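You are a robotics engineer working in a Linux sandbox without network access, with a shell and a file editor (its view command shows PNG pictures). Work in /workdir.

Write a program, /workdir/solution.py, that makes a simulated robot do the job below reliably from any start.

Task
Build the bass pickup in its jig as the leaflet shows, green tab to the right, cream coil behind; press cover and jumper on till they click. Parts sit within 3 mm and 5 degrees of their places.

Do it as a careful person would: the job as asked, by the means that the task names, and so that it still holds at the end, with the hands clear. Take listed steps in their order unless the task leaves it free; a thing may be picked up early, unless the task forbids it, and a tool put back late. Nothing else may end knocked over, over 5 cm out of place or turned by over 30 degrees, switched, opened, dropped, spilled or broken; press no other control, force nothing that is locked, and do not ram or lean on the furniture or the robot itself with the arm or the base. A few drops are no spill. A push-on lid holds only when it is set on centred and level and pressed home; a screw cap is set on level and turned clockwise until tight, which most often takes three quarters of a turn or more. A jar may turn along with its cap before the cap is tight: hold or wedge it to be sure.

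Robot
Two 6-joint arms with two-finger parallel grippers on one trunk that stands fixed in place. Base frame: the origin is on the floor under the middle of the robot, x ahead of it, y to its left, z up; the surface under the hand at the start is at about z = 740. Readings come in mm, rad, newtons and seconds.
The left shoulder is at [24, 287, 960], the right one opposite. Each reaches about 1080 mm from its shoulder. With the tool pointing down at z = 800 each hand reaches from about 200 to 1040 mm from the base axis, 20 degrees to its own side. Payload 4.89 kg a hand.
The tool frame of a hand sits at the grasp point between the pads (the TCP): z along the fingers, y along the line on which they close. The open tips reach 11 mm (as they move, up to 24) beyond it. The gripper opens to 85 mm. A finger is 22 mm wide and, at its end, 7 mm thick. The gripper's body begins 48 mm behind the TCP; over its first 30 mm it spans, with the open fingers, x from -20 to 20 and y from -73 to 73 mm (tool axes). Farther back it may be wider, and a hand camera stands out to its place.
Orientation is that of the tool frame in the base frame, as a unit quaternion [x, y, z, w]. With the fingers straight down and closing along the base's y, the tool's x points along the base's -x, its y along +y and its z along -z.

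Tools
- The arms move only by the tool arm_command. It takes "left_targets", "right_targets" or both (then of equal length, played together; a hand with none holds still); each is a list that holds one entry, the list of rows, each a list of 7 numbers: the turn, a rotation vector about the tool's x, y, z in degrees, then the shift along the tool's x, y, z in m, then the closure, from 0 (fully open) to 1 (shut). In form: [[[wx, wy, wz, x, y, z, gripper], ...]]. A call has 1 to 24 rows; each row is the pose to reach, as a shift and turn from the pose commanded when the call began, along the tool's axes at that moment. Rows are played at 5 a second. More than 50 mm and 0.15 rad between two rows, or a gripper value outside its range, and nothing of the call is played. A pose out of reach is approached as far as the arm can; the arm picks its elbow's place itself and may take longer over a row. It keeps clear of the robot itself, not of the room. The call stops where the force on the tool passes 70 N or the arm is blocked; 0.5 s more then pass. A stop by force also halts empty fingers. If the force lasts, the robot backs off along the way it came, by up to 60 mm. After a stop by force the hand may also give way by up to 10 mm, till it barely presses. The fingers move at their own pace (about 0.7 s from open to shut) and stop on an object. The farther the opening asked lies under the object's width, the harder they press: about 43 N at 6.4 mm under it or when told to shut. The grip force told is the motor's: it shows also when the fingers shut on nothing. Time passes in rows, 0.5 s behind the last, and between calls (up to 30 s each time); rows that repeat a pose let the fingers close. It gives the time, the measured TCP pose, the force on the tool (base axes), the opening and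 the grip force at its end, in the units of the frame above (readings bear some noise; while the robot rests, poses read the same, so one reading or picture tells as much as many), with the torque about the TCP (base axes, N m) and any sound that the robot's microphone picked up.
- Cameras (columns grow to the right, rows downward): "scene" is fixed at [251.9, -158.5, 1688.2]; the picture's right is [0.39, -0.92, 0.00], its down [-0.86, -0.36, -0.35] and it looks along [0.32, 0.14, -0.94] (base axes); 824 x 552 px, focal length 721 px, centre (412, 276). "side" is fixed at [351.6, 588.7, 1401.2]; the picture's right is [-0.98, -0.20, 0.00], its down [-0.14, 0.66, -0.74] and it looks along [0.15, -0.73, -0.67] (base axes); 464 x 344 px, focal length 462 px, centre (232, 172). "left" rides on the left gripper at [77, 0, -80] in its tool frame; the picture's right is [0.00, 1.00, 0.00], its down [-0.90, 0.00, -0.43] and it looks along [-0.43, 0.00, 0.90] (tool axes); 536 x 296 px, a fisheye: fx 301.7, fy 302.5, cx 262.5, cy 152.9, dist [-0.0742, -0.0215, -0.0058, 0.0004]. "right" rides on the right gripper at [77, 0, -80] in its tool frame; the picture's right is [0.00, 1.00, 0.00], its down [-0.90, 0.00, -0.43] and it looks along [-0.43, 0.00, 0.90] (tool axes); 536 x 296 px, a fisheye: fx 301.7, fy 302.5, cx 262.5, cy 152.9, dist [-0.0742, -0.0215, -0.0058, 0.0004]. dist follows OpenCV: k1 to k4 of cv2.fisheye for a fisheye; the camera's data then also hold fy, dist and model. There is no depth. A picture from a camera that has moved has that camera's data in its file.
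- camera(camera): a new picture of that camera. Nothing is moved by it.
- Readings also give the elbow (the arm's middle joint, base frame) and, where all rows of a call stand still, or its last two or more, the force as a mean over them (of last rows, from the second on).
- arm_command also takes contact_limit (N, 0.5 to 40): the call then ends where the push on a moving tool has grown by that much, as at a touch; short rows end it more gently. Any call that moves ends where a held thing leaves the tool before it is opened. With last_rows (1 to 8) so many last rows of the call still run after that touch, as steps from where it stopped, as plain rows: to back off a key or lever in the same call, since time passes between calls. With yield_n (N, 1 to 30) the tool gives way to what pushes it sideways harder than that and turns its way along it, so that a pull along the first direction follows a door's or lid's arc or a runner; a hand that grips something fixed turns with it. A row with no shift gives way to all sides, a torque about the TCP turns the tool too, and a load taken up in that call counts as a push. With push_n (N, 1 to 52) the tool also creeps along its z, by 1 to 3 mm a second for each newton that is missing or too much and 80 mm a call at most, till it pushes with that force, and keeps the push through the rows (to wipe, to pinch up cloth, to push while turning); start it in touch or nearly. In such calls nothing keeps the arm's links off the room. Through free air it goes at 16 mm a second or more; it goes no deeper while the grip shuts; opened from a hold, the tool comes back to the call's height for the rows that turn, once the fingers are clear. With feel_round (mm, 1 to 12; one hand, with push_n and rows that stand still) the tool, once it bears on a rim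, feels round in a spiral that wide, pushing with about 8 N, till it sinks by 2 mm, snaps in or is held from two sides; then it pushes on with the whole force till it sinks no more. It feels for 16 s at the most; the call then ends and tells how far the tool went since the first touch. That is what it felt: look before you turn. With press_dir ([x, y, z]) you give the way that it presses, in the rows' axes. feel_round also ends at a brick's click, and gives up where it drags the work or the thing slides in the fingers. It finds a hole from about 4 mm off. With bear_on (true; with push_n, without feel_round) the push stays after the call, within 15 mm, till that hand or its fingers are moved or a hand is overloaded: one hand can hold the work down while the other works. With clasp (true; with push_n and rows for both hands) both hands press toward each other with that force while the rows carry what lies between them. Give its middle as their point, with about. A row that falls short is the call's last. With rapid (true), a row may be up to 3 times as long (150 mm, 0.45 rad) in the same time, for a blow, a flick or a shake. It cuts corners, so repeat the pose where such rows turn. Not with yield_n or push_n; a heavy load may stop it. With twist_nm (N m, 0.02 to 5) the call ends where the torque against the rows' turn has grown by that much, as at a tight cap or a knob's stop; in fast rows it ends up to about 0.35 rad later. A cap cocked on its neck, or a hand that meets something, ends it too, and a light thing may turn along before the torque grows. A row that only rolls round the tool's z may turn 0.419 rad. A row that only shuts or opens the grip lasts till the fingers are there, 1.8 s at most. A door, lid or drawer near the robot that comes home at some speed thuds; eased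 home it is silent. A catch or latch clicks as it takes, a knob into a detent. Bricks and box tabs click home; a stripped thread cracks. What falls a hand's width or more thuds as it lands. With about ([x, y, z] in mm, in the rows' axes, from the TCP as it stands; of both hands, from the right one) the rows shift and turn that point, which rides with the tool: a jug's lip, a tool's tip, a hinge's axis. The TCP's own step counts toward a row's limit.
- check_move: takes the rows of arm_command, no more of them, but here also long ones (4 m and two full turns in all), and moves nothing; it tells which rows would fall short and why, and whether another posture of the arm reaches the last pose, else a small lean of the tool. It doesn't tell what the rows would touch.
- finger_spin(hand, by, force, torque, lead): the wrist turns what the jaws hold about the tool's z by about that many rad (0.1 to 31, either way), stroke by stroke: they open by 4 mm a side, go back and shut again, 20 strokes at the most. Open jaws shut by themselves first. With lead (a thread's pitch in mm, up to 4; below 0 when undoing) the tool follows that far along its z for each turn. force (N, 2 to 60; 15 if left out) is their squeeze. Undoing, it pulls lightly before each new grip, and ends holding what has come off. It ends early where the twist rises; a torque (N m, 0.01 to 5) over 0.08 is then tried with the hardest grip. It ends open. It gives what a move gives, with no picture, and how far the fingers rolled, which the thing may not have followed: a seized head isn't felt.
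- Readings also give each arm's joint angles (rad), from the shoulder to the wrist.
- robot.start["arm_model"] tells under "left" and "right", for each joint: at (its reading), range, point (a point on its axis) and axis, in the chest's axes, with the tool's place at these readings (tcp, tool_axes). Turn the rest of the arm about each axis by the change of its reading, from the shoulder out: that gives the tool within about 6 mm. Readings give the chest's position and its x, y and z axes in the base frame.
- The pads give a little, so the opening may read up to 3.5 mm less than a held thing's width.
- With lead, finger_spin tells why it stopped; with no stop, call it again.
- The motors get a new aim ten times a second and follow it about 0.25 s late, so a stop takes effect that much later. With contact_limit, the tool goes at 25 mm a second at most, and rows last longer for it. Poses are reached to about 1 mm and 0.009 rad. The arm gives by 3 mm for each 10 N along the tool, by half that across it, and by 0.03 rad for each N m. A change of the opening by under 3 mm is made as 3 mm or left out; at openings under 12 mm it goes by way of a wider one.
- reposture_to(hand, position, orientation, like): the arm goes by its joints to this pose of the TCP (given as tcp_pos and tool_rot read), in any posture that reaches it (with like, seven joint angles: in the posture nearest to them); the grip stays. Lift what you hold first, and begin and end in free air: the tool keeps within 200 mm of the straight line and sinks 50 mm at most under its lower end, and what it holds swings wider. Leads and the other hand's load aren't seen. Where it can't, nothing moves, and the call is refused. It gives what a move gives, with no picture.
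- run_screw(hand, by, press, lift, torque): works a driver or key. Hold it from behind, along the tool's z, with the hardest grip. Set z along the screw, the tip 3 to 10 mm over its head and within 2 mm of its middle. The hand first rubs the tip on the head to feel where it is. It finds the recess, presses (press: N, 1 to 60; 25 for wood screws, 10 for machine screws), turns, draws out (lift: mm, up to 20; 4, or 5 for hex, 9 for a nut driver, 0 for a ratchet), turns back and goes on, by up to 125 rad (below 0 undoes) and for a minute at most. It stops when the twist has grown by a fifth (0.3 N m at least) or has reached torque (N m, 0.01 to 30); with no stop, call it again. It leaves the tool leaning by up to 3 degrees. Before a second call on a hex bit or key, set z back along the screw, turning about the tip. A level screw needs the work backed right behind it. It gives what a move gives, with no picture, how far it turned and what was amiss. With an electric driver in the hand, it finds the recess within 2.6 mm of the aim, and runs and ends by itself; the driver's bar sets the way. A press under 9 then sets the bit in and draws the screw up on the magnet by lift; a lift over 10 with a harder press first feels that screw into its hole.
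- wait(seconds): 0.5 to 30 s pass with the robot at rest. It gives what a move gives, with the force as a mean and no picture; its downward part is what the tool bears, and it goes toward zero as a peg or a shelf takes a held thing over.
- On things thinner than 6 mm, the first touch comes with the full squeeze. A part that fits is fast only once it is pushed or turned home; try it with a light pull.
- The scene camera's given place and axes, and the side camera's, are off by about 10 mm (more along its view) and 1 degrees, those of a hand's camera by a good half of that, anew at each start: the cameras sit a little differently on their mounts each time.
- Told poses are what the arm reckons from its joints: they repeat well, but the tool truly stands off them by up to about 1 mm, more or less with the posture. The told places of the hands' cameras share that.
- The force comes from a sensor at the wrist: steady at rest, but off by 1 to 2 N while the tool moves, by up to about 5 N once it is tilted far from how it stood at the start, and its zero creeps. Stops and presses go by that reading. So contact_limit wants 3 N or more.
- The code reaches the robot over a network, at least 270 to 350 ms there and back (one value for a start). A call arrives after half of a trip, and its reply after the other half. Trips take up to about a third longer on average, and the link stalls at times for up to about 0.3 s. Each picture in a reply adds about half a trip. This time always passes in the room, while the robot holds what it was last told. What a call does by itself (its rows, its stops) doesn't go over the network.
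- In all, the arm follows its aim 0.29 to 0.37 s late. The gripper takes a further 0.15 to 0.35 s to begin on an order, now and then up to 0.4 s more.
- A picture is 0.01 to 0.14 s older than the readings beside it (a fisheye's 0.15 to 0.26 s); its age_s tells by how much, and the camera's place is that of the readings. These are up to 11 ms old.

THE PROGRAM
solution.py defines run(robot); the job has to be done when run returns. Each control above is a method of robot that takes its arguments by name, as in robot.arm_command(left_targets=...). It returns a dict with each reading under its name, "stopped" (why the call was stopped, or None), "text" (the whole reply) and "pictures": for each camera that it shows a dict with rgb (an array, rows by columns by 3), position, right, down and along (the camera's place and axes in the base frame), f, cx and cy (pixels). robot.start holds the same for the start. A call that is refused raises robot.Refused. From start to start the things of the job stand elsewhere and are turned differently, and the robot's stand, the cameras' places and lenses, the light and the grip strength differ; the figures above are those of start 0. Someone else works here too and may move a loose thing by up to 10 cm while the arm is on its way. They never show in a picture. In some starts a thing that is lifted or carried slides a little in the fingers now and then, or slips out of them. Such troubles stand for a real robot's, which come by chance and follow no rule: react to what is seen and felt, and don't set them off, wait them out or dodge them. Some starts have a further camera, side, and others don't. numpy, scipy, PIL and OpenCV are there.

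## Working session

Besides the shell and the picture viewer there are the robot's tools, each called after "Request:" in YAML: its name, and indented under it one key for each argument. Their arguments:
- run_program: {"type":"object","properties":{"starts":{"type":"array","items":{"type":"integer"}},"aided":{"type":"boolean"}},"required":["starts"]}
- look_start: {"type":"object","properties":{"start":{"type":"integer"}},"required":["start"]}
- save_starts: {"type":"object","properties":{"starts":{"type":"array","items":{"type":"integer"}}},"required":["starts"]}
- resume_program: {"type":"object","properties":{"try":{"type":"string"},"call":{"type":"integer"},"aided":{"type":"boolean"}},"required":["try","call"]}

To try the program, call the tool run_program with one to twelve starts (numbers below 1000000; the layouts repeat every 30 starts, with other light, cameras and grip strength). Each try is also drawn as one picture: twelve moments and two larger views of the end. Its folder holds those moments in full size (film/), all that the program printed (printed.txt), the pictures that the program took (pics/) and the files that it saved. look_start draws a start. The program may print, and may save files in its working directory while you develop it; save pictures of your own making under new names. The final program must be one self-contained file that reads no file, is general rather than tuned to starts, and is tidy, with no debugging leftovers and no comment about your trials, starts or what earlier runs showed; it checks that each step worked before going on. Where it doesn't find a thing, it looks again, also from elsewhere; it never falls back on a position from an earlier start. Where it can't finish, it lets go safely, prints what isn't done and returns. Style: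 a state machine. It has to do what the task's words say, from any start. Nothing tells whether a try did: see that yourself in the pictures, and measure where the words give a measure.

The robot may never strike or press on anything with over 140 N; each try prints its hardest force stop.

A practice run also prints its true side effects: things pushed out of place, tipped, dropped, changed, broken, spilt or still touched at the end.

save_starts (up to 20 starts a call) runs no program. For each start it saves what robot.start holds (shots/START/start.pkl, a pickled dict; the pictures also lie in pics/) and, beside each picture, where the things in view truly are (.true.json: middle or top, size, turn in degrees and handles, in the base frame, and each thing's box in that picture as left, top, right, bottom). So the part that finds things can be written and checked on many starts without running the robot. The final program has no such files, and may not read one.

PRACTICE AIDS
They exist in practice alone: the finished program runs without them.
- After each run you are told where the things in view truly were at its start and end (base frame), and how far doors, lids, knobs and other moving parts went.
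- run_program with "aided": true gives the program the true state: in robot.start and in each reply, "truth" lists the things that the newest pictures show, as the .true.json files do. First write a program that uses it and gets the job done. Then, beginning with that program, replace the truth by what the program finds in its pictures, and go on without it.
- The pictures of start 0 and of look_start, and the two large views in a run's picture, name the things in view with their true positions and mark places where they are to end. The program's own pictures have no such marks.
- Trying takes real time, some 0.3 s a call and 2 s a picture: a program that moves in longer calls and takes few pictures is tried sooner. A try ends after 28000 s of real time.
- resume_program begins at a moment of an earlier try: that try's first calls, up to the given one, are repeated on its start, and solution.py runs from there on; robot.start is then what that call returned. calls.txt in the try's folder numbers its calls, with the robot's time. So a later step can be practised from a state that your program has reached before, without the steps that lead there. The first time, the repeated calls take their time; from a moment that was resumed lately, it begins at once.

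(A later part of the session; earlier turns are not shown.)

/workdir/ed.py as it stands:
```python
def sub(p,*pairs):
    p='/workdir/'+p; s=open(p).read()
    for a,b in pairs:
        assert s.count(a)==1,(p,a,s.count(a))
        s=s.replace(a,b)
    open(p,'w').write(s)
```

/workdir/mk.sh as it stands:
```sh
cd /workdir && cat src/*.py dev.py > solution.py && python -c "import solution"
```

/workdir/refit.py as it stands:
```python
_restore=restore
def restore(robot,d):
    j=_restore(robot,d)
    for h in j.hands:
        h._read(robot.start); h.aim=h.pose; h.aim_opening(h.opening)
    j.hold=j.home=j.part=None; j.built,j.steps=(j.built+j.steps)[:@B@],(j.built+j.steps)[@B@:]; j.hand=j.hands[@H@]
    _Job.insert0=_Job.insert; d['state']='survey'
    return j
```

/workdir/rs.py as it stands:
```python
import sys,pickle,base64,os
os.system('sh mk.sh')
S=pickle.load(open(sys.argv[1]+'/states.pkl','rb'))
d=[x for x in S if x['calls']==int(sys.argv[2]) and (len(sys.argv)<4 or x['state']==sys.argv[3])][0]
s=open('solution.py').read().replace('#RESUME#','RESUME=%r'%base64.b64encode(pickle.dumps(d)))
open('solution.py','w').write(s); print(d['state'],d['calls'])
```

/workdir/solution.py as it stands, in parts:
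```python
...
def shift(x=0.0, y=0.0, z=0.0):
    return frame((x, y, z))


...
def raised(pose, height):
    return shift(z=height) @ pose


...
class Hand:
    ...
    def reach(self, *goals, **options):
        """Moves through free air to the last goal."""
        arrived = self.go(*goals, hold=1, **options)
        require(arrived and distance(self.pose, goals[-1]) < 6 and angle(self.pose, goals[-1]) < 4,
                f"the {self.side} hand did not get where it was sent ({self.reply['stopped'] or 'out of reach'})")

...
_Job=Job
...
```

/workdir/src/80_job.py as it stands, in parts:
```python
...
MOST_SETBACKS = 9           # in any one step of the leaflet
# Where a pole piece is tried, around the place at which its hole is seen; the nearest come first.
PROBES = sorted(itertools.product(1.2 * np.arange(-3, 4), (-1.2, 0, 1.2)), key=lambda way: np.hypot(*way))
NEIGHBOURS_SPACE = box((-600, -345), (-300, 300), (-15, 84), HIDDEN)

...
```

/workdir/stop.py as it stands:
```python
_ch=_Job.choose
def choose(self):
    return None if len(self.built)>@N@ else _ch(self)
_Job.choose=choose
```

```bash
cd /workdir && grep -v "^   look" runs/048*/dev.txt | sed 's/  */ /g' | cut -c1-190 | head -70
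```

```text
-- survey None right call 158 t 449
found cover 0.66, lying 0.66, black 0.17, pole 0.80, pole 0.79, pole 0.74, pole 0.73, pole 0.72, pole 0.70, pole 0.70, pole 0.67
found black 0.29 [ 17.92 -56.88 9.8 93.59 15.05]
-- choose None left call 183 t 0
-- approach black coil left call 183 t 0
refine black coil [-0.02 -1.26 2.24 -4.5 -0.35 0.05] 0.75
-- grasp black coil left call 188 t 0
grip 21.10
-- move_aside black coil left call 191 t 517
Detour the black coil can't be gripped as it is to be fitted
-- choose black coil left call 195 t 530
-- approach black coil left call 195 t 530
refine black coil [-1.32 -0.18 0.01 -0. -0. -1.24] 0.02
Setback: the black coil is not at its place
-- recover black coil left call 199 t 0
-- survey black coil left call 200 t 538
found lying 0.73, cover 0.63, black 0.52, pole 0.76, pole 0.75, pole 0.69, pole 0.68, pole 0.68, pole 0.66, pole 0.66, pole 0.64
-- choose black coil right call 226 t 0
-- approach black coil right call 226 t 0
refine black coil [ 0.45 0.2 -0.2 -0.01 -0. 0.07] 0.83
-- grasp black coil right call 230 t 0
grip 21.10
-- line_up black coil right call 233 t 604
_hold [ 0.6 -0.2 0.14 0.04 0.03 -0.09] 0.77
_hold [-0.04 0.04 0.12 0.02 0.05 -0.01] 0.80
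stack [ 0.84 0.39 0.05 -0. 0. -0.17] 0.83
-- insert black coil right call 239 t 616
down 0.10 [ 0.18 -0.38 -7.1 -0.15 -0. 0.12] [ 0.2 0.1 -0.2] None
-- press black coil right call 243 t 623
touch 0.08 [ 0.5 -0.3 0.9] False
-- choose black coil right call 247 t 633
-- approach pole piece right call 247 t 633
refine pole piece [ 0.62 -0.07 -0.03 0. -0. 0. ] 0.85
-- grasp pole piece right call 252 t 0
grip 9.10
-- line_up pole piece right call 255 t 651
_hold [ 0.92 -0.02 0.01 0. 0. -0. ] 0.98
_hold [-0.02 -0.02 -0. 0. -0. 0. ] 0.94
stack [ 0.41 0.13 0.02 -0. 0. -0.1 ] 0.87
-- probe pole piece right call 260 t 658
down 11.27 [ 0.01 0.21 -16.77 -0.17 -0. 0.08] [0.6 0. 0.2] stopped in row 5 (right hand): the force on the tool changed by as much as was asked; the commanded pose now lies on the row's line
down 0.17 [ 0.21 -0.29 -5.67 0.4 -0.25 -0.48] [ 0.5 0.3 -0.4] None
-- press pole piece right call 267 t 671
touch -0.22 [ 0.4 -0.4 0.8] False
-- choose pole piece right call 271 t 679
-- approach pole piece right call 271 t 679
refine pole piece [ 0.65 0.59 0.02 -0. -0. 0. ] 0.86
-- grasp pole piece right call 275 t 0
grip 9.10
-- line_up pole piece right call 278 t 693
_hold [ 0.42 -0.02 0. 0. 0. 0. ] 0.97
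_hold [-0.08 -0.01 -0. 0. -0. 0. ] 0.19
stack [ 0.42 0.19 0.03 -0. 0. -0.24] 0.86
-- probe pole piece right call 283 t 699
down -0.04 [-0.17 0.09 -5.46 0.16 -0.01 0.19] [ 0.4 -0.2 0.2] None
-- press pole piece right call 287 t 707
touch 0.08 [ 0.6 -0.4 0.3] False
```

```bash
cd /workdir && python rs.py runs/043_start1028 158 insert && cat >> solution.py <<'E'
_Job.insert0=_Job.insert
WAYS=iter([(2.6,0.8),(-2.2,-1.4),(0.5,1.9),(-3.4,0),(1.6,-1.6),(0,0),(0,0),(0,0)]+[(0,0)]*20)
_probe=_Job.probe
def probe(self):
    w=next(WAYS); print('WAY',w); self.home=self.home@shift(*w); return _probe(self)
_Job.probe=probe
def insert(self):
    if not self.steps[0].guide: return self.insert0()
    self.hand.reach(raised(self.home,21)); return self.probe
_Job.insert=insert
E
sed 's/@N@/9/' stop.py >> solution.py
```

```text
insert 158
```

Request:
resume_program:
  try: "043_start1028"
  call: 158
  aided: true

```text
start 1028: the program ran to its end; ended at 759 s after 241 calls; force stops 0; side effects: none; picture: runs/049_start1028/film.png
truly, at the start (base frame, mm): brass base plate middle [478.0, 143.0, 759.0], turned -179.0 degrees; bar magnet middle [504.0, 249.0, 753.0], turned -85.0 degrees; cream wound coil middle [635.0, -81.0, 746.0], turned 120.0 degrees; black wound coil middle [535.0, -124.0, 746.0], turned -79.0 degrees; steel pole piece middle [659.0, 114.0, 751.0], turned 89.0 degrees; steel pole piece middle [482.0, -52.0, 751.0], turned -171.0 degrees; steel pole piece middle [481.0, 62.0, 751.0], turned 113.0 degrees; steel pole piece middle [431.0, 296.0, 751.0], turned -106.0 degrees; steel pole piece middle [446.0, 202.0, 751.0], turned 103.0 degrees; steel pole piece middle [515.0, 95.0, 751.0], turned 42.0 degrees; steel pole piece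 middle [515.0, -34.0, 751.0], turned -131.0 degrees; steel pole piece middle [450.0, -136.0, 751.0], turned 64.0 degrees; black pickup cover middle [643.0, 246.0, 750.0], turned -93.0 degrees; red jumper middle [545.0, -53.0, 746.0], turned 92.0 degrees; black paste jar middle [561.0, 423.0, 761.0], turned -90.0 degrees; blue wax stick middle [507.0, 417.0, 771.0], turned -90.0 degrees
truly, at the end (base frame, mm): brass base plate middle [585.0, 50.0, 766.0], turned -90.0 degrees; cream wound coil middle [596.0, 60.0, 768.0], turned 90.0 degrees; black wound coil middle [574.0, 59.0, 768.0], turned -90.0 degrees; steel pole piece middle [596.0, 69.0, 768.0], turned 103.0 degrees; steel pole piece middle [574.0, 69.0, 768.0], turned 149.0 degrees; steel pole piece middle [481.0, 62.0, 751.0], turned 113.0 degrees; steel pole piece middle [596.0, 88.0, 768.0], turned 72.0 degrees; steel pole piece middle [574.0, 30.0, 768.0], turned 121.0 degrees; steel pole piece middle [515.0, 95.0, 751.0], turned 42.0 degrees; steel pole piece middle [574.0, 50.0, 768.0], turned -153.0 degrees; steel pole piece middle [574.0, 88.0, 768.0], turned 62.0 degrees; black pickup cover middle [643.0, 246.0, 750.0], turned -93.0 degrees; red jumper middle [545.0, -53.0, 746.0], turned 92.0 degrees; pickup leaflet middle [782.0, 85.0, 873.0], turned -90.0 degrees; brass bush middle [411.0, -520.0, 757.0], turned -90.0 degrees; brass bush middle [411.0, -470.0, 757.0], turned -90.0 degrees
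```

```bash
cd /workdir && cp final_b.py solution.py; grep "^WAY\|^down\|^touch\|^Setb\|^push" runs/049*/dev.txt | sed 's/  */ /g' | awk '{ if ($1=="down") printf "%s(%s %s) ", $2,$3,$4; else print "\n"$0}' | cut -c1-400 | grep -v '^$'
```

```text
WAY (2.6, 0.8)
11.18([ -0.06) 11.18([ 0.53) 11.28([ -0.16) 11.48([ -0.58) 11.08([ -0.07) 11.28([ 0.64) 11.18([ -0.37) 11.38([ 0.44) 11.28([ -0.87) 11.38([ 0.53) 11.28([ -0.17) 0.38([-0.46 -0.2) 
touch -0.02 [ 0.4 -0.5 0.8] False
WAY (-2.2, -1.4)
11.35([ -0.47) 11.35([ 0.93) 11.65([ 0.13) 11.45([ -0.37) 11.25([ 0.03) 11.45([ 0.23) 11.55([ 0.03) 11.35([ -0.26) -0.15([ 0.23) 
touch -0.02 [ 0.2 -0.2 1.3] False
WAY (0.5, 1.9)
11.54([ 0.52) 11.54([ -0.49) 0.04([ 0.02) 
touch -0.12 [ 0.2 -0.4 0.5] False
WAY (-3.4, 0)
11.18([ 0.37) 11.28([ -0.03) 11.08([ -0.53) 11.18([ 0.27) 10.58([ 0.77) 11.08([ -0.43) 10.98([ 0.37) 11.18([ -0.53) 11.18([ -0.23) 11.08([ -0.33) 0.18([ 0.17) 
touch -0.00 [-0.4 -0.7 0.4] False
WAY (1.6, -1.6)
11.16([ 0.21) 11.36([ 0.01) 11.16([ -0.39) 10.96([ 0.21) 11.06([ -0.09) 11.16([ 0.01) 10.36([ -0.79) 11.06([ 0.91) 11.16([ -0.69) 11.06([ 0.31) 11.06([ -0.09) 11.06([ 0.21) -0.24([-0.28 0.03) 
touch -0.03 [ 0. -0.4 0.9] False
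WAY (0, 0)
-0.01([ 0.26) 
touch -0.22 [-0.4 -0.5 0.6] False
```

```bash
cd /workdir && python - <<'E'
import glob
pics=sorted(int(f.split('/')[-1][:3]) for f in glob.glob('runs/042_start1028/pics/*.png') if '/000_' not in f)
cams=[int(l.split()[0]) for l in open('runs/042_start1028/calls.txt') if 'camera' in l]
print(len(pics),len(cams),cams[pics.index(592)])
E
python rs.py runs/043_start1028 158 insert && sed 's/@B@/12/g; s/@H@/0/' refit.py >> solution.py && echo "_Job.line_up=lambda self: print('would line up')" >> solution.py
```

```text
262 262 539
insert 158
```

Request:
resume_program:
  try: "042_start1028"
  call: 537
  aided: true

```text
start 1028: the program ran to its end; ended at 1427 s after 136 calls; force stops 0; side effects: bp cover is still touched; picture: runs/050_start1028/film.png
truly, at the start (base frame, mm): brass base plate middle [478.0, 143.0, 759.0], turned -179.0 degrees; bar magnet middle [504.0, 249.0, 753.0], turned -85.0 degrees; cream wound coil middle [635.0, -81.0, 746.0], turned 120.0 degrees; black wound coil middle [535.0, -124.0, 746.0], turned -79.0 degrees; steel pole piece middle [659.0, 114.0, 751.0], turned 89.0 degrees; steel pole piece middle [482.0, -52.0, 751.0], turned -171.0 degrees; steel pole piece middle [481.0, 62.0, 751.0], turned 113.0 degrees; steel pole piece middle [431.0, 296.0, 751.0], turned -106.0 degrees; steel pole piece middle [446.0, 202.0, 751.0], turned 103.0 degrees; steel pole piece middle [515.0, 95.0, 751.0], turned 42.0 degrees; steel pole piece middle [515.0, -34.0, 751.0], turned -131.0 degrees; steel pole piece middle [450.0, -136.0, 751.0], turned 64.0 degrees; black pickup cover middle [643.0, 246.0, 750.0], turned -93.0 degrees; red jumper middle [545.0, -53.0, 746.0], turned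 92.0 degrees; black paste jar middle [561.0, 423.0, 761.0], turned -90.0 degrees; blue wax stick middle [507.0, 417.0, 771.0], turned -90.0 degrees
truly, at the end (base frame, mm): brass base plate middle [585.0, 50.0, 766.0], turned -90.0 degrees; bar magnet middle [585.0, 61.0, 759.0], turned -90.0 degrees; cream wound coil middle [596.0, 61.0, 768.0], turned 91.0 degrees; black wound coil middle [511.0, 44.0, 755.0], turned 8.0 degrees; steel pole piece middle [575.0, 50.0, 768.0], turned 119.0 degrees; steel pole piece middle [596.0, 89.0, 768.0], turned 148.0 degrees; steel pole piece middle [596.0, 32.0, 768.0], turned 93.0 degrees; steel pole piece middle [575.0, 32.0, 768.0], turned -108.0 degrees; steel pole piece middle [574.0, 89.0, 768.0], turned 121.0 degrees; steel pole piece middle [574.0, 69.0, 768.0], turned -119.0 degrees; steel pole piece middle [596.0, 51.0, 768.0], turned -148.0 degrees; steel pole piece middle [596.0, 70.0, 768.0], turned 30.0 degrees; black pickup cover middle [484.0, -4.0, 760.0], turned -81.0 degrees; red jumper middle [545.0, -53.0, 746.0], turned 92.0 degrees; white polish bottle middle [449.0, 423.0, 788.0], turned -90.0 degrees; brass slide middle [387.0, 417.0, 769.0], turned -90.0 degrees
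Setback: the cover is not at its place
Setback: the cover is not at its place
Detour the cover can't be gripped as it is to be fitted
Setback: the cover is not at its place
```

```bash
cd /workdir && cp final_b.py solution.py; grep -v "^   look" runs/050*/dev.txt | sed 's/  */ /g' | cut -c1-150 | head -60
```

```text
-- survey None left call 158 t 1167
found lying 0.68, cover 0.21
-- choose None right call 183 t 0
-- approach cover left call 184 t 1217
refine cover [-0.03 -0.23 -0.22 -0. 0. 0.14] 0.23
Setback: the cover is not at its place
-- recover cover left call 188 t 0
-- survey cover left call 189 t 1226
found lying 0.74, cover 0.22
found 
-- choose cover right call 214 t 0
-- approach cover left call 215 t 1275
refine cover [ 3.51 0.55 -0.49 -0. -0. 0.27] 0.18
Setback: the cover is not at its place
-- recover cover left call 219 t 0
-- survey cover left call 220 t 1285
found lying 0.66, cover 0.53
found 
-- choose cover right call 245 t 0
-- approach cover left call 246 t 1334
refine cover [-1.39 0.69 -0.03 0.95 0.45 -0.03] 0.83
-- grasp cover left call 250 t 0
grip 49.90
-- move_aside cover left call 253 t 1351
Detour the cover can't be gripped as it is to be fitted
-- choose cover left call 257 t 1359
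-- approach cover left call 257 t 1359
refine cover [-0.99 -1.04 0.02 -0.01 -0.03 6.55] 0.13
Setback: the cover is not at its place
-- recover cover left call 261 t 0
-- survey cover left call 262 t 1366
found lying 0.67, cover 0.27
found 
-- choose cover right call 287 t 0
-- approach cover right call 287 t 0
refine cover [-0.29 0.42 2.22 -0. -0. -0.09] 0.52
-- grasp cover right call 291 t 0
grip 52.30
would line up
```

```bash
cd /workdir && sh mk.sh && cp -r src src_bak_051
```

```text
(no output)
```

Request:
run_program:
  starts: [180,181,182,183,184,185,186,187]
  aided: true

```text
start 180: the program ran to its end; ended at 903 s after 435 calls; force stops 0; side effects: none; picture: runs/051_start180/film.png
truly, at the start (base frame, mm): brass base plate middle [445.0, 66.0, 761.0], turned -78.0 degrees; bar magnet middle [555.0, 143.0, 753.0], turned -83.0 degrees; cream wound coil middle [683.0, -227.0, 746.0], turned -74.0 degrees; black wound coil middle [630.0, -262.0, 746.0], turned -91.0 degrees; steel pole piece middle [482.0, 210.0, 751.0], turned -105.0 degrees; steel pole piece middle [577.0, -32.0, 751.0], turned -65.0 degrees; steel pole piece middle [582.0, -176.0, 751.0], turned -26.0 degrees; steel pole piece middle [661.0, -158.0, 751.0], turned -37.0 degrees; steel pole piece middle [582.0, -207.0, 751.0], turned 164.0 degrees; steel pole piece middle [540.0, 56.0, 751.0], turned -15.0 degrees; steel pole piece middle [621.0, -157.0, 751.0], turned 82.0 degrees; steel pole piece middle [544.0, -37.0, 751.0], turned 163.0 degrees; black pickup cover middle [675.0, 107.0, 750.0], turned -110.0 degrees; red jumper middle [559.0, -277.0, 746.0], turned -102.0 degrees; white polish bottle middle [499.0, 323.0, 788.0], turned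 -90.0 degrees; blue wax stick middle [557.0, 317.0, 771.0], turned -90.0 degrees
truly, at the end (base frame, mm): brass base plate middle [635.0, -50.0, 766.0], turned -90.0 degrees; bar magnet middle [635.0, -40.0, 759.0], turned -90.0 degrees; cream wound coil middle [646.0, -41.0, 768.0], turned -90.0 degrees; black wound coil middle [624.0, -40.0, 768.0], turned -90.0 degrees; steel pole piece middle [646.0, -50.0, 768.0], turned -91.0 degrees; steel pole piece middle [624.0, -12.0, 768.0], turned -147.0 degrees; steel pole piece middle [624.0, -31.0, 768.0], turned 148.0 degrees; steel pole piece middle [646.0, -31.0, 768.0], turned -64.0 degrees; steel pole piece middle [646.0, -12.0, 768.0], turned 152.0 degrees; steel pole piece middle [646.0, -69.0, 768.0], turned 16.0 degrees; steel pole piece middle [625.0, -68.0, 768.0], turned 57.0 degrees; steel pole piece middle [624.0, -49.0, 768.0], turned 120.0 degrees; black pickup cover middle [635.0, -40.0, 767.0], turned -90.0 degrees; red jumper middle [635.0, -100.0, 765.0], turned 91.0 degrees; brass bush middle [461.0, -520.0, 757.0], turned -90.0 degrees; walnut care case middle [447.0, 474.0, 764.0], turned -90.0 degrees
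Setback: the lying jumper is not at its place
The pickup is built.

start 181: the program ran to its end; ended at 882 s after 411 calls; force stops 0; side effects: none; picture: runs/051_start181/film.png
truly, at the start (base frame, mm): brass base plate middle [431.0, 208.0, 758.0], turned 96.0 degrees; bar magnet middle [562.0, 196.0, 753.0], turned -84.0 degrees; cream wound coil middle [696.0, -120.0, 746.0], turned -104.0 degrees; black wound coil middle [569.0, -163.0, 746.0], turned -89.0 degrees; steel pole piece middle [592.0, 111.0, 751.0], turned -59.0 degrees; steel pole piece middle [553.0, 18.0, 751.0], turned 69.0 degrees; steel pole piece middle [545.0, -91.0, 751.0], turned -2.0 degrees; steel pole piece middle [534.0, 50.0, 751.0], turned 169.0 degrees; steel pole piece middle [520.0, -9.0, 751.0], turned 94.0 degrees; steel pole piece middle [525.0, 122.0, 751.0], turned 150.0 degrees; steel pole piece middle [658.0, -274.0, 751.0], turned 89.0 degrees; steel pole piece middle [423.0, 75.0, 751.0], turned 25.0 degrees; black pickup cover middle [773.0, 282.0, 750.0], turned 173.0 degrees; red jumper middle [642.0, -144.0, 746.0], turned -89.0 degrees; black paste jar middle [611.0, 373.0, 761.0], turned -90.0 degrees; blue wax stick middle [557.0, 367.0, 771.0], turned -90.0 degrees
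truly, at the end (base frame, mm): brass base plate middle [635.0, 0.0, 766.0], turned -90.0 degrees; bar magnet middle [636.0, 9.0, 759.0], turned -90.0 degrees; cream wound coil middle [646.0, 9.0, 768.0], turned -90.0 degrees; black wound coil middle [624.0, 10.0, 768.0], turned -90.0 degrees; steel pole piece middle [646.0, 19.0, 768.0], turned -59.0 degrees; steel pole piece middle [646.0, 0.0, 768.0], turned 87.0 degrees; steel pole piece middle [624.0, 19.0, 768.0], turned -20.0 degrees; steel pole piece middle [646.0, 38.0, 768.0], turned 28.0 degrees; steel pole piece middle [625.0, 38.0, 768.0], turned 57.0 degrees; steel pole piece middle [646.0, -19.0, 768.0], turned 167.0 degrees; steel pole piece middle [625.0, 0.0, 768.0], turned 90.0 degrees; steel pole piece middle [624.0, -18.0, 768.0], turned -117.0 degrees; black pickup cover middle [635.0, 10.0, 767.0], turned 90.0 degrees; red jumper middle [635.0, -50.0, 765.0], turned -90.0 degrees; brass bush middle [461.0, -520.0, 757.0], turned -90.0 degrees; brass bush middle [461.0, -470.0, 757.0], turned -90.0 degrees
The pickup is built.

start 182: the program ran to its end; ended at 1082 s after 557 calls; force stops 0; side effects: none; picture: runs/051_start182/film.png
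truly, at the start (base frame, mm): brass base plate middle [542.0, 291.0, 761.0], turned -94.0 degrees; bar magnet middle [491.0, 246.0, 753.0], turned -90.0 degrees; cream wound coil middle [634.0, -119.0, 746.0], turned -77.0 degrees; black wound coil middle [531.0, -93.0, 746.0], turned -109.0 degrees; steel pole piece middle [376.0, 45.0, 751.0], turned 29.0 degrees; steel pole piece middle [373.0, 172.0, 751.0], turned 50.0 degrees; steel pole piece middle [670.0, 22.0, 751.0], turned 172.0 degrees; steel pole piece middle [661.0, 54.0, 751.0], turned 28.0 degrees; steel pole piece middle [558.0, -169.0, 751.0], turned 91.0 degrees; steel pole piece middle [459.0, -19.0, 751.0], turned -119.0 degrees; steel pole piece middle [578.0, -75.0, 751.0], turned 60.0 degrees; steel pole piece middle [550.0, 152.0, 751.0], turned -155.0 degrees; black pickup cover middle [642.0, 213.0, 750.0], turned -97.0 degrees; red jumper middle [655.0, -45.0, 746.0], turned -83.0 degrees; black paste jar middle [561.0, 423.0, 761.0], turned -90.0 degrees; blue wax stick middle [507.0, 417.0, 771.0], turned -90.0 degrees
truly, at the end (base frame, mm): brass base plate middle [585.0, 50.0, 766.0], turned -90.0 degrees; bar magnet middle [586.0, 60.0, 759.0], turned -90.0 degrees; cream wound coil middle [597.0, 60.0, 768.0], turned -90.0 degrees; black wound coil middle [575.0, 60.0, 768.0], turned -90.0 degrees; steel pole piece middle [575.0, 51.0, 768.0], turned 61.0 degrees; steel pole piece middle [575.0, 70.0, 768.0], turned 56.0 degrees; steel pole piece middle [597.0, 32.0, 768.0], turned 27.0 degrees; steel pole piece middle [575.0, 32.0, 768.0], turned 41.0 degrees; steel pole piece middle [597.0, 70.0, 768.0], turned -89.0 degrees; steel pole piece middle [597.0, 89.0,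 768.0], turned 60.0 degrees; steel pole piece middle [596.0, 51.0, 768.0], turned 46.0 degrees; steel pole piece middle [575.0, 89.0, 768.0], turned -149.0 degrees; black pickup cover middle [585.0, 60.0, 767.0], turned -90.0 degrees; red jumper middle [585.0, 0.0, 765.0], turned 90.0 degrees; white polish bottle middle [449.0, 423.0, 788.0], turned -90.0 degrees; brass slide middle [387.0, 417.0, 769.0], turned -90.0 degrees
Setback: the right hand did not get where it was sent (stopped in row 4 (right hand): the held thing left the 
Setback: the pole piece does not go into its hole
Setback: the lying jumper is not at its place
The pickup is built.

start 183: the program ran to its end; ended at 800 s after 384 calls; force stops 0; side effects: none; picture: runs/051_start183/film.png
truly, at the start (base frame, mm): brass base plate middle [608.0, 141.0, 763.0], turned -90.0 degrees; bar magnet middle [550.0, 150.0, 753.0], turned -98.0 degrees; cream wound coil middle [687.0, -246.0, 746.0], turned -93.0 degrees; black wound coil middle [614.0, -213.0, 746.0], turned -80.0 degrees; steel pole piece middle [490.0, -305.0, 751.0], turned -143.0 degrees; steel pole piece middle [670.0, -177.0, 751.0], turned 35.0 degrees; steel pole piece middle [533.0, -36.0, 751.0], turned 8.0 degrees; steel pole piece middle [551.0, -264.0, 751.0], turned -16.0 degrees; steel pole piece middle [562.0, -68.0, 751.0], turned -120.0 degrees; steel pole piece middle [518.0, 218.0, 751.0], turned 62.0 degrees; steel pole piece middle [423.0, -201.0, 751.0], turned 179.0 degrees; steel pole piece middle [490.0, 169.0, 751.0], turned -152.0 degrees; black pickup cover middle [805.0, 177.0, 750.0], turned -73.0 degrees; red jumper middle [551.0, -3.0, 746.0], turned 140.0 degrees; blue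 wax stick middle [557.0, 317.0, 771.0], turned -90.0 degrees; white polish bottle middle [499.0, 323.0, 788.0], turned -90.0 degrees
truly, at the end (base frame, mm): brass base plate middle [635.0, -50.0, 766.0], turned -90.0 degrees; bar magnet middle [635.0, -40.0, 759.0], turned -90.0 degrees; cream wound coil middle [646.0, -40.0, 768.0], turned -90.0 degrees; black wound coil middle [624.0, -41.0, 768.0], turned -90.0 degrees; steel pole piece middle [646.0, -31.0, 768.0], turned -154.0 degrees; steel pole piece middle [624.0, -69.0, 768.0], turned -150.0 degrees; steel pole piece middle [625.0, -31.0, 768.0], turned -37.0 degrees; steel pole piece middle [625.0, -12.0, 768.0], turned -18.0 degrees; steel pole piece middle [646.0, -12.0, 768.0], turned -136.0 degrees; steel pole piece middle [646.0, -69.0, 768.0], turned 81.0 degrees; steel pole piece middle [624.0, -50.0, 768.0], turned -19.0 degrees; steel pole piece middle [646.0, -50.0, 768.0], turned -140.0 degrees; black pickup cover middle [635.0, -40.0, 767.0], turned -90.0 degrees; red jumper middle [635.0, -100.0, 765.0], turned 90.0 degrees; walnut care case middle [447.0, 474.0, 764.0], turned -90.0 degrees; brass bush middle [461.0, -520.0, 757.0], turned -90.0 degrees
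The pickup is built.

start 184: the program ran to its end; ended at 802 s after 415 calls; force stops 0; side effects: none; picture: runs/051_start184/film.png
truly, at the start (base frame, mm): brass base plate middle [507.0, 31.0, 759.0], turned -83.0 degrees; bar magnet middle [553.0, 249.0, 753.0], turned -100.0 degrees; cream wound coil middle [681.0, -97.0, 746.0], turned 103.0 degrees; black wound coil middle [574.0, -146.0, 746.0], turned -91.0 degrees; steel pole piece middle [539.0, 174.0, 751.0], turned -125.0 degrees; steel pole piece middle [528.0, -158.0, 751.0], turned 106.0 degrees; steel pole piece middle [702.0, 312.0, 751.0], turned 122.0 degrees; steel pole piece middle [410.0, -75.0, 751.0], turned 176.0 degrees; steel pole piece middle [618.0, -34.0, 751.0], turned -130.0 degrees; steel pole piece middle [571.0, 171.0, 751.0], turned -155.0 degrees; steel pole piece middle [724.0, 84.0, 751.0], turned 109.0 degrees; steel pole piece middle [597.0, -73.0, 751.0], turned -39.0 degrees; black pickup cover middle [703.0, 240.0, 750.0], turned -91.0 degrees; red jumper middle [510.0, -76.0, 746.0], turned -33.0 degrees; white polish bottle middle [499.0, 423.0, 788.0], turned -90.0 degrees; brass slide middle [437.0, 417.0, 769.0], turned -90.0 degrees
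truly, at the end (base frame, mm): brass base plate middle [635.0, 50.0, 766.0], turned -90.0 degrees; bar magnet middle [635.0, 60.0, 759.0], turned 90.0 degrees; cream wound coil middle [646.0, 59.0, 768.0], turned 90.0 degrees; black wound coil middle [624.0, 59.0, 768.0], turned -90.0 degrees; steel pole piece middle [647.0, 69.0, 768.0], turned -92.0 degrees; steel pole piece middle [624.0, 69.0, 768.0], turned 90.0 degrees; steel pole piece middle [647.0, 88.0, 768.0], turned 118.0 degrees; steel pole piece middle [624.0, 88.0, 768.0], turned 151.0 degrees; steel pole piece middle [624.0, 31.0, 768.0], turned -115.0 degrees; steel pole piece middle [646.0, 50.0, 768.0], turned -153.0 degrees; steel pole piece middle [646.0, 30.0, 768.0], turned 120.0 degrees; steel pole piece middle [624.0, 50.0, 768.0], turned -63.0 degrees; black pickup cover middle [635.0, 60.0, 767.0], turned -90.0 degrees; red jumper middle [635.0, 0.0, 765.0], turned -90.0 degrees; brass slide middle [437.0, 417.0, 769.0], turned -90.0 degrees; amber oil bottle middle [301.0, 417.0, 779.0], turned -90.0 degrees
Setback: the right hand did not get where it was sent (stopped in row 10 (right hand): the held thing left the
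The pickup is built.

start 185: the program ran to its end; ended at 801 s after 405 calls; force stops 0; side effects: none; picture: runs/051_start185/film.png
truly, at the start (base frame, mm): brass base plate middle [734.0, 221.0, 752.0], turned -75.0 degrees; bar magnet middle [628.0, 245.0, 753.0], turned -99.0 degrees; cream wound coil middle [738.0, -142.0, 746.0], turned -82.0 degrees; black wound coil middle [611.0, -158.0, 746.0], turned -102.0 degrees; steel pole piece middle [600.0, -65.0, 751.0], turned -71.0 degrees; steel pole piece middle [614.0, 155.0, 751.0], turned -132.0 degrees; steel pole piece middle [759.0, 26.0, 751.0], turned -54.0 degrees; steel pole piece middle [492.0, 204.0, 751.0], turned 135.0 degrees; steel pole piece middle [758.0, -25.0, 751.0], turned 63.0 degrees; steel pole piece middle [662.0, -99.0, 751.0], turned -63.0 degrees; steel pole piece middle [569.0, 74.0, 751.0], turned 74.0 degrees; steel pole piece middle [568.0, 140.0, 751.0], turned 72.0 degrees; black pickup cover middle [503.0, 305.0, 750.0], turned 93.0 degrees; red jumper middle [484.0, 170.0, 746.0], turned -135.0 degrees; white polish bottle middle [549.0, 423.0, 788.0], turned -90.0 degrees; brass slide middle [487.0, 417.0, 769.0], turned -90.0 degrees
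truly, at the end (base frame, mm): brass base plate middle [685.0, 50.0, 766.0], turned -90.0 degrees; bar magnet middle [685.0, 61.0, 759.0], turned -90.0 degrees; cream wound coil middle [697.0, 60.0, 768.0], turned -90.0 degrees; black wound coil middle [674.0, 60.0, 768.0], turned -90.0 degrees; steel pole piece middle [674.0, 89.0, 768.0], turned -92.0 degrees; steel pole piece middle [697.0, 32.0, 768.0], turned 58.0 degrees; steel pole piece middle [696.0, 70.0, 768.0], turned -27.0 degrees; steel pole piece middle [696.0, 89.0, 768.0], turned 149.0 degrees; steel pole piece middle [674.0, 51.0, 768.0], turned 52.0 degrees; steel pole piece middle [674.0, 70.0, 768.0], turned 96.0 degrees; steel pole piece middle [674.0, 32.0, 768.0], turned 91.0 degrees; steel pole piece middle [696.0, 51.0, 768.0], turned 93.0 degrees; black pickup cover middle [685.0, 60.0, 767.0], turned 90.0 degrees; red jumper middle [685.0, 0.0, 765.0], turned 90.0 degrees; amber oil bottle middle [351.0, 417.0, 779.0], turned -90.0 degrees; red pick tin middle [419.0, 423.0, 753.0], turned -90.0 degrees
The pickup is built.

start 186: the program ran to its end; ended at 853 s after 420 calls; force stops 0; side effects: none; picture: runs/051_start186/film.png
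truly, at the start (base frame, mm): brass base plate middle [560.0, 191.0, 763.0], turned -85.0 degrees; bar magnet middle [499.0, 196.0, 753.0], turned -86.0 degrees; cream wound coil middle [659.0, -102.0, 746.0], turned 72.0 degrees; black wound coil middle [566.0, -183.0, 746.0], turned 140.0 degrees; steel pole piece middle [597.0, -124.0, 751.0], turned -165.0 degrees; steel pole piece middle [669.0, 55.0, 751.0], turned 31.0 degrees; steel pole piece middle [501.0, 68.0, 751.0], turned 19.0 degrees; steel pole piece middle [544.0, -258.0, 751.0], turned 24.0 degrees; steel pole piece middle [447.0, 123.0, 751.0], turned 58.0 degrees; steel pole piece middle [470.0, -146.0, 751.0], turned -36.0 degrees; steel pole piece middle [416.0, 235.0, 751.0], turned 46.0 degrees; steel pole piece middle [376.0, 111.0, 751.0], turned -40.0 degrees; black pickup cover middle [650.0, 208.0, 750.0], turned -90.0 degrees; red jumper middle [391.0, -108.0, 746.0], turned 160.0 degrees; black paste jar middle [561.0, 373.0, 761.0], turned -90.0 degrees; blue wax stick middle [507.0, 367.0, 771.0], turned -90.0 degrees
truly, at the end (base frame, mm): brass base plate middle [585.0, 0.0, 766.0], turned -90.0 degrees; bar magnet middle [585.0, 10.0, 759.0], turned -90.0 degrees; cream wound coil middle [596.0, 9.0, 768.0], turned 90.0 degrees; black wound coil middle [574.0, 10.0, 768.0], turned 91.0 degrees; steel pole piece middle [574.0, 19.0, 768.0], turned 0.0 degrees; steel pole piece middle [596.0, -19.0, 768.0], turned 49.0 degrees; steel pole piece middle [596.0, 38.0, 768.0], turned 62.0 degrees; steel pole piece middle [574.0, 0.0, 768.0], turned 33.0 degrees; steel pole piece middle [596.0, 19.0, 768.0], turned 71.0 degrees; steel pole piece middle [574.0, 38.0, 768.0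], turned -60.0 degrees; steel pole piece middle [574.0, -18.0, 768.0], turned 60.0 degrees; steel pole piece middle [596.0, 0.0, 768.0], turned 0.0 degrees; black pickup cover middle [585.0, 10.0, 767.0], turned -90.0 degrees; red jumper middle [585.0, -50.0, 765.0], turned -90.0 degrees; brass bush middle [411.0, -520.0, 757.0], turned -90.0 degrees; brass bush middle [411.0, -470.0, 757.0], turned -90.0 degrees
Setback: the lying jumper is not between the fingers
The pickup is built.

start 187: the program ran to its end; ended at 766 s after 398 calls; force stops 0; side effects: none; picture: runs/051_start187/film.png
truly, at the start (base frame, mm): brass base plate middle [557.0, 138.0, 763.0], turned -90.0 degrees; bar magnet middle [506.0, 145.0, 753.0], turned -87.0 degrees; cream wound coil middle [634.0, -264.0, 746.0], turned 71.0 degrees; black wound coil middle [500.0, -213.0, 746.0], turned -58.0 degrees; steel pole piece middle [743.0, 217.0, 751.0], turned -173.0 degrees; steel pole piece middle [400.0, -265.0, 751.0], turned -96.0 degrees; steel pole piece middle [490.0, -26.0, 751.0], turned 45.0 degrees; steel pole piece middle [458.0, 37.0, 751.0], turned 148.0 degrees; steel pole piece middle [624.0, 67.0, 751.0], turned 167.0 degrees; steel pole piece middle [508.0, -124.0, 751.0], turned 25.0 degrees; steel pole piece middle [376.0, -157.0, 751.0], turned -19.0 degrees; steel pole piece middle [499.0, -298.0, 751.0], turned -127.0 degrees; black pickup cover middle [652.0, 144.0, 750.0], turned -89.0 degrees; red jumper middle [483.0, 73.0, 746.0], turned 170.0 degrees; blue wax stick middle [507.0, 317.0, 771.0], turned -90.0 degrees; white polish bottle middle [449.0, 323.0, 788.0], turned -90.0 degrees
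truly, at the end (base frame, mm): brass base plate middle [585.0, -50.0, 766.0], turned -90.0 degrees; bar magnet middle [586.0, -40.0, 759.0], turned -90.0 degrees; cream wound coil middle [596.0, -40.0, 768.0], turned 90.0 degrees; black wound coil middle [575.0, -40.0, 768.0], turned -90.0 degrees; steel pole piece middle [597.0, -69.0, 768.0], turned 176.0 degrees; steel pole piece middle [575.0, -50.0, 768.0], turned -88.0 degrees; steel pole piece middle [596.0, -12.0, 768.0], turned -164.0 degrees; steel pole piece middle [597.0, -50.0, 768.0], turned 150.0 degrees; steel pole piece middle [597.0, -31.0, 768.0], turned 178.0 degrees; steel pole piece middle [575.0, -68.0, 768.0], turned 0.0 degrees; steel pole piece middle [575.0, -31.0, 768.0], turned 152.0 degrees; steel pole piece middle [575.0, -12.0, 768.0], turned -121.0 degrees; black pickup cover middle [585.0, -40.0, 767.0], turned -90.0 degrees; red jumper middle [585.0, -100.0, 765.0], turned -90.0 degrees; brass bush middle [411.0, -520.0, 757.0], turned -90.0 degrees; brass bush middle [411.0, -570.0, 757.0], turned -90.0 degrees
The pickup is built.
```

```bash
cd /workdir && cp final_b.py solution.py; python - <<'E'
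import glob,re
for f in sorted(glob.glob('runs/051*/dev.txt')):
    t=open(f).read(); out=[]
    for m in re.finditer(r'-- (probe|insert) ([a-z ]+?) (left|right) call (\d+).*?\n(.*?)\n(?:-- |Setback)',t,re.S):
        L=[l.split() for l in m[5].split('\n') if l.startswith(('down','felt'))]
        out.append((m[2][:5]+':' if m[1]=='insert' else '')+(str(len(L)) if m[1]=='probe' else '/'.join(l[1] for l in L)))
    print(f.split('/')[1],*out)
t=open('runs/051_start182/dev.txt').read(); i=t.index('does not go into'); j=t.rindex('-- approach',0,i)
for l in t[j:i+400].split('\n'): print(re.sub(' +',' ',l)[:60 if not l.startswith('down') else 26],end=' | ' if l.startswith('down') else '\n')
E
```

```text
051_start180 base :1.00 bar m:0.10 black:0.19 cream:0.02 1 3 1 1 1 1 1 1 cover:0.89 jumpe:6.68/0.78/0.58/-0.52
051_start181 base :0.97 bar m:3.40/-1.40 black:-0.05 cream:0.26 1 1 1 7 1 1 1 2 cover:15.59/0.99 jumpe:1.27/0.97/-0.13
051_start182 base :3.58/0.28 bar m:0.63 black:0.70 cream:-0.53 1 1 1 1 21 1 2 1 1 cover:4.20/1.20 jumpe:6.50/-0.30
051_start183 base :0.59 bar m:-0.36 black:-0.61 cream:-0.00 1 1 1 1 2 1 1 1 cover:0.75 jumpe:0.98/0.88/-0.32
051_start184 base :0.91 bar m:3.41/-0.79 black:0.01 cream:-0.08 1 1 1 1 1 1 1 1 cover:1.15 jumpe:0.71/-0.29
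051_start185 base :0.54 bar m:0.38 black:0.14 cream:0.37 1 1 1 6 4 1 1 1 cover:5.69/1.29 jumpe:6.93/1.03/0.63/0.43/-0.57
051_start186 base :0.81 bar m:-0.09 black:11.10/-5.30 cream:0.02 1 2 1 1 1 1 1 1 cover:0.95 jumpe:1.04/0.84/-0.26
051_start187 base :0.37 bar m:4.06/0.06 black:-0.26 cream:-0.26 2 5 1 1 1 1 1 2 cover:0.85 jumpe:0.93/0.73/-0.37
-- approach pole piece left call 258 t 500
 look 72
 look 73
refine pole piece [ 0.16 -0.56 -0. 0. 0. 0. ] 0.89
-- grasp pole piece left call 262 t 0
grip 9.10
-- line_up pole piece left call 265 t 513
 look 74
_hold [ 0.35 -0.02 0. 0. 0. 0. ] 0.79
 look 75
_hold [-0.08 -0.03 0. 0.01 0. -0. ] 0.90
stack [ 1.16 0.16 0.09 0. -0. 0.09] 0.64
-- probe pole piece left call 270 t 520
down 10.50 [ -0.17 0.3 -16 | down 11.60 [ 0.13 -0. -17. | down 11.50 [ 0.33 -0.3 -17 | down 11.40 [ -0.86 0.4 -16 | down 11.40 [ 0.73 0.29 -16 | down 11.40 [ -0.58 -1.1 -1 | down 11.40 [ 0.44 0.5 -16. | down 11.50 [ -0.17 -0.11 - | down 11.50 [ -0.16 -0.11 - | down 11.50 [ 0.33 0.3 -17. | down 11.40 [ 0.03 -0.11 -1 | down 11.40 [ -0.67 0.11 -1 | down 11.40 [ 0.14 0.1 -16. | down 11.30 [ 0.43 0.09 -16 | down 11.30 [ -0.27 -0.51 - | down 11.50 [ -0.07 0.51 -1 | down 11.30 [ -0.07 0.19 -1 | down 11.40 [ 0.53 0.31 -16 | down 11.50 [ -0.16 -0.09 - | down 11.19 [ -0.17 0.29 -1 | down 11.50 [ -0.47 -0.31 - | Setback: the pole piece does not go into its hole
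-- recover pole piece left call 333 t 611
-- survey pole piece left call 338 t 622
 look 76
 look 77
 look 78
 look 79
 look 80
 look 81
 look 82
 look 83
 look 84
 look 85
 look 86
 look 87
found cover 0.62, lying 0.59, pole 0.81, pole 0.77, pole 0.7
-- choose pole piece right call 363 t 0
-- approach pole piece right call 363 t 0
```

```bash
cd /workdir && python - <<'E'
import numpy as np,itertools
r=np.random.default_rng(0); N=200000
e=r.normal(size=(N,2))*np.where(r.random((N,1))<.05,(1.5,.8),(.35,.25))
def ev(P,cap=.8):
    P=np.array(P); left=np.arange(N); n=0
    for p in P:
        n+=len(left); left=left[np.linalg.norm(e[left]-p+r.normal(size=(len(left),2))*.35,axis=1)>cap]
    return len(P),round(n/N,2),round(len(left)/N*100,2)
print('grid',ev(sorted(itertools.product(1.2*np.arange(-3,4),(-1.2,0,1.2)),key=lambda w:np.hypot(*w))))
for n,R,pw in((24,3,1),(30,3,1),(30,3,.75),(30,3,.5),(36,3.2,.75),(36,3.2,.5)):
    k=np.arange(n); rad=R*(k/n)**pw
    print(n,R,pw,ev(np.c_[rad*np.cos(2.4*k),0.65*rad*np.sin(2.4*k)]))
E
```

```text
grid (21, 3.46, 9.67)
24 3 1 (24, 1.79, 0.55)
30 3 1 (30, 1.87, 0.44)
30 3 0.75 (30, 1.81, 0.36)
30 3 0.5 (30, 1.85, 0.51)
36 3.2 0.75 (36, 1.85, 0.24)
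36 3.2 0.5 (36, 1.85, 0.33)
```

```bash
cd /workdir && python - <<'E'
from ed import sub
sub('src/80_job.py',
('''# Where a pole piece is tried, around the place at which its hole is seen; the nearest come first.
PROBES = sorted(itertools.product(1.2 * np.arange(-3, 4), (-1.2, 0, 1.2)), key=lambda way: np.hypot(*way))
''','''# Where a pole piece is tried: on a sunflower spiral around the place at which its hole is seen, densest in the middle.
PROBES = [0.22 * k ** 0.75 * np.array([np.cos(2.4 * k), 0.65 * np.sin(2.4 * k)]) for k in range(36)]
'''))
E
cat src/*.py > solution.py && python -c "
import ast;s=open('solution.py').read();ast.parse(s);print(len(s.splitlines()), max(len(l) for l in s.splitlines()));import solution" && cp solution.py final_c.py && diff final_b.py final_c.py; python -m pyflakes solution.py 2>&1 | head -3
```

```text
1509 120
691c691
<     askew: bool = False     # it lies on the assembly, at any tilt
---
>     askew: bool = False     # it may lie on other parts, at any tilt
723c723
< BLACK_COIL = Kind("black coil", coil(BLACK), 12, [Mark(BLACK, (46, 10.5), radius=6)], grips(21, 4, ALONG_A_BAR))
---
> BLACK_COIL = Kind("black coil", coil(BLACK), 12, [Mark(BLACK, (46, 10.5), radius=6)], grips(21, 6, ALONG_A_BAR))
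766,767c766,767
<     coils = [Step(kind, shift(0, y, COIL_SEAT), 17, release, on_top(COIL_HEIGHT))
<              for kind, y, release in ((BLACK_COIL, -ROW_Y, 0), (CREAM_COIL, ROW_Y, 7))]
---
>     coils = [Step(kind, shift(0, y, COIL_SEAT), 17, 7, on_top(COIL_HEIGHT))
>              for kind, y in ((BLACK_COIL, -ROW_Y), (CREAM_COIL, ROW_Y))]
916c916
<                     sighting.askew = askew
---
>                     sighting.askew = askew or doubts(sighting) > 1
972a973
> SEAT_SPREADS = (0.6, 0.6, 0.1, 0.02, 0.02, 0.4)
973a975,976
> # Where a pole piece is tried: on a sunflower spiral around the place at which its hole is seen, densest in the middle.
> PROBES = [0.22 * k ** 0.75 * np.array([np.cos(2.4 * k), 0.65 * np.sin(2.4 * k)]) for k in range(36)]
1028a1032,1038
>     def is_seated(self, step, views):
>         """Whether views of the bench show a fitted part on its seat."""
>         jig = self.hand.jig
>         seat, others = jig @ step.seat, self.assembly([other for other in self.built if other is not step]) + JIG
>         views = BenchMap(views, jig).best_views(Thing(step.kind, seat), 4)
>         return fit(step.kind.model, seat, views, SEAT_SPREADS, 3, moved(others, jig))[1] > 0.35
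> 
1173a1184,1186
>         if self.steps and (guide := self.steps[0].guide) and not self.is_seated(guide, views):
>             self.built.remove(guide)
>             self.steps.insert(0, guide)
1360c1373
<         pose, match = fit(self.assembly(guides) or JIG, jig, [view], (0.6, 0.6, 0.1, 0.02, 0.02, 0.4), 4, hidden)
---
>         pose, match = fit(self.assembly(guides) or JIG, jig, [view], SEAT_SPREADS, 4, hidden)
1386c1399,1414
<         return self.insert
---
>         hand.reach(raised(self.home, step.entry + 4))
>         return self.probe if step.guide else self.insert
> 
>     def probe(self):
>         """Lowers a pole piece; where it meets its coil, lifts it and tries beside. Sliding would tilt and wedge it."""
>         hand, step, seen = self.hand, self.steps[0], self.home
>         for way in PROBES:
>             require(self.holding(), f"the {step.kind.name} slipped out")
>             self.home = seen @ shift(*way)
>             hand.reach(raised(self.home, step.entry + 2))
>             hand.go(raised(self.home, step.release), pace=1.5, contact_limit=5)
>             if hand.pose[2, 3] - self.home[2, 3] < step.entry - 3:
>                 self.let_go(22)
>                 return self.press
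>             hand.reach(raised(hand.aim, 3))
>         raise Setback(f"the {step.kind.name} does not go into its hole")
1395d1422
<         hand.reach(raised(self.home, step.entry + 4))
python3.13: No module named pyflakes
```

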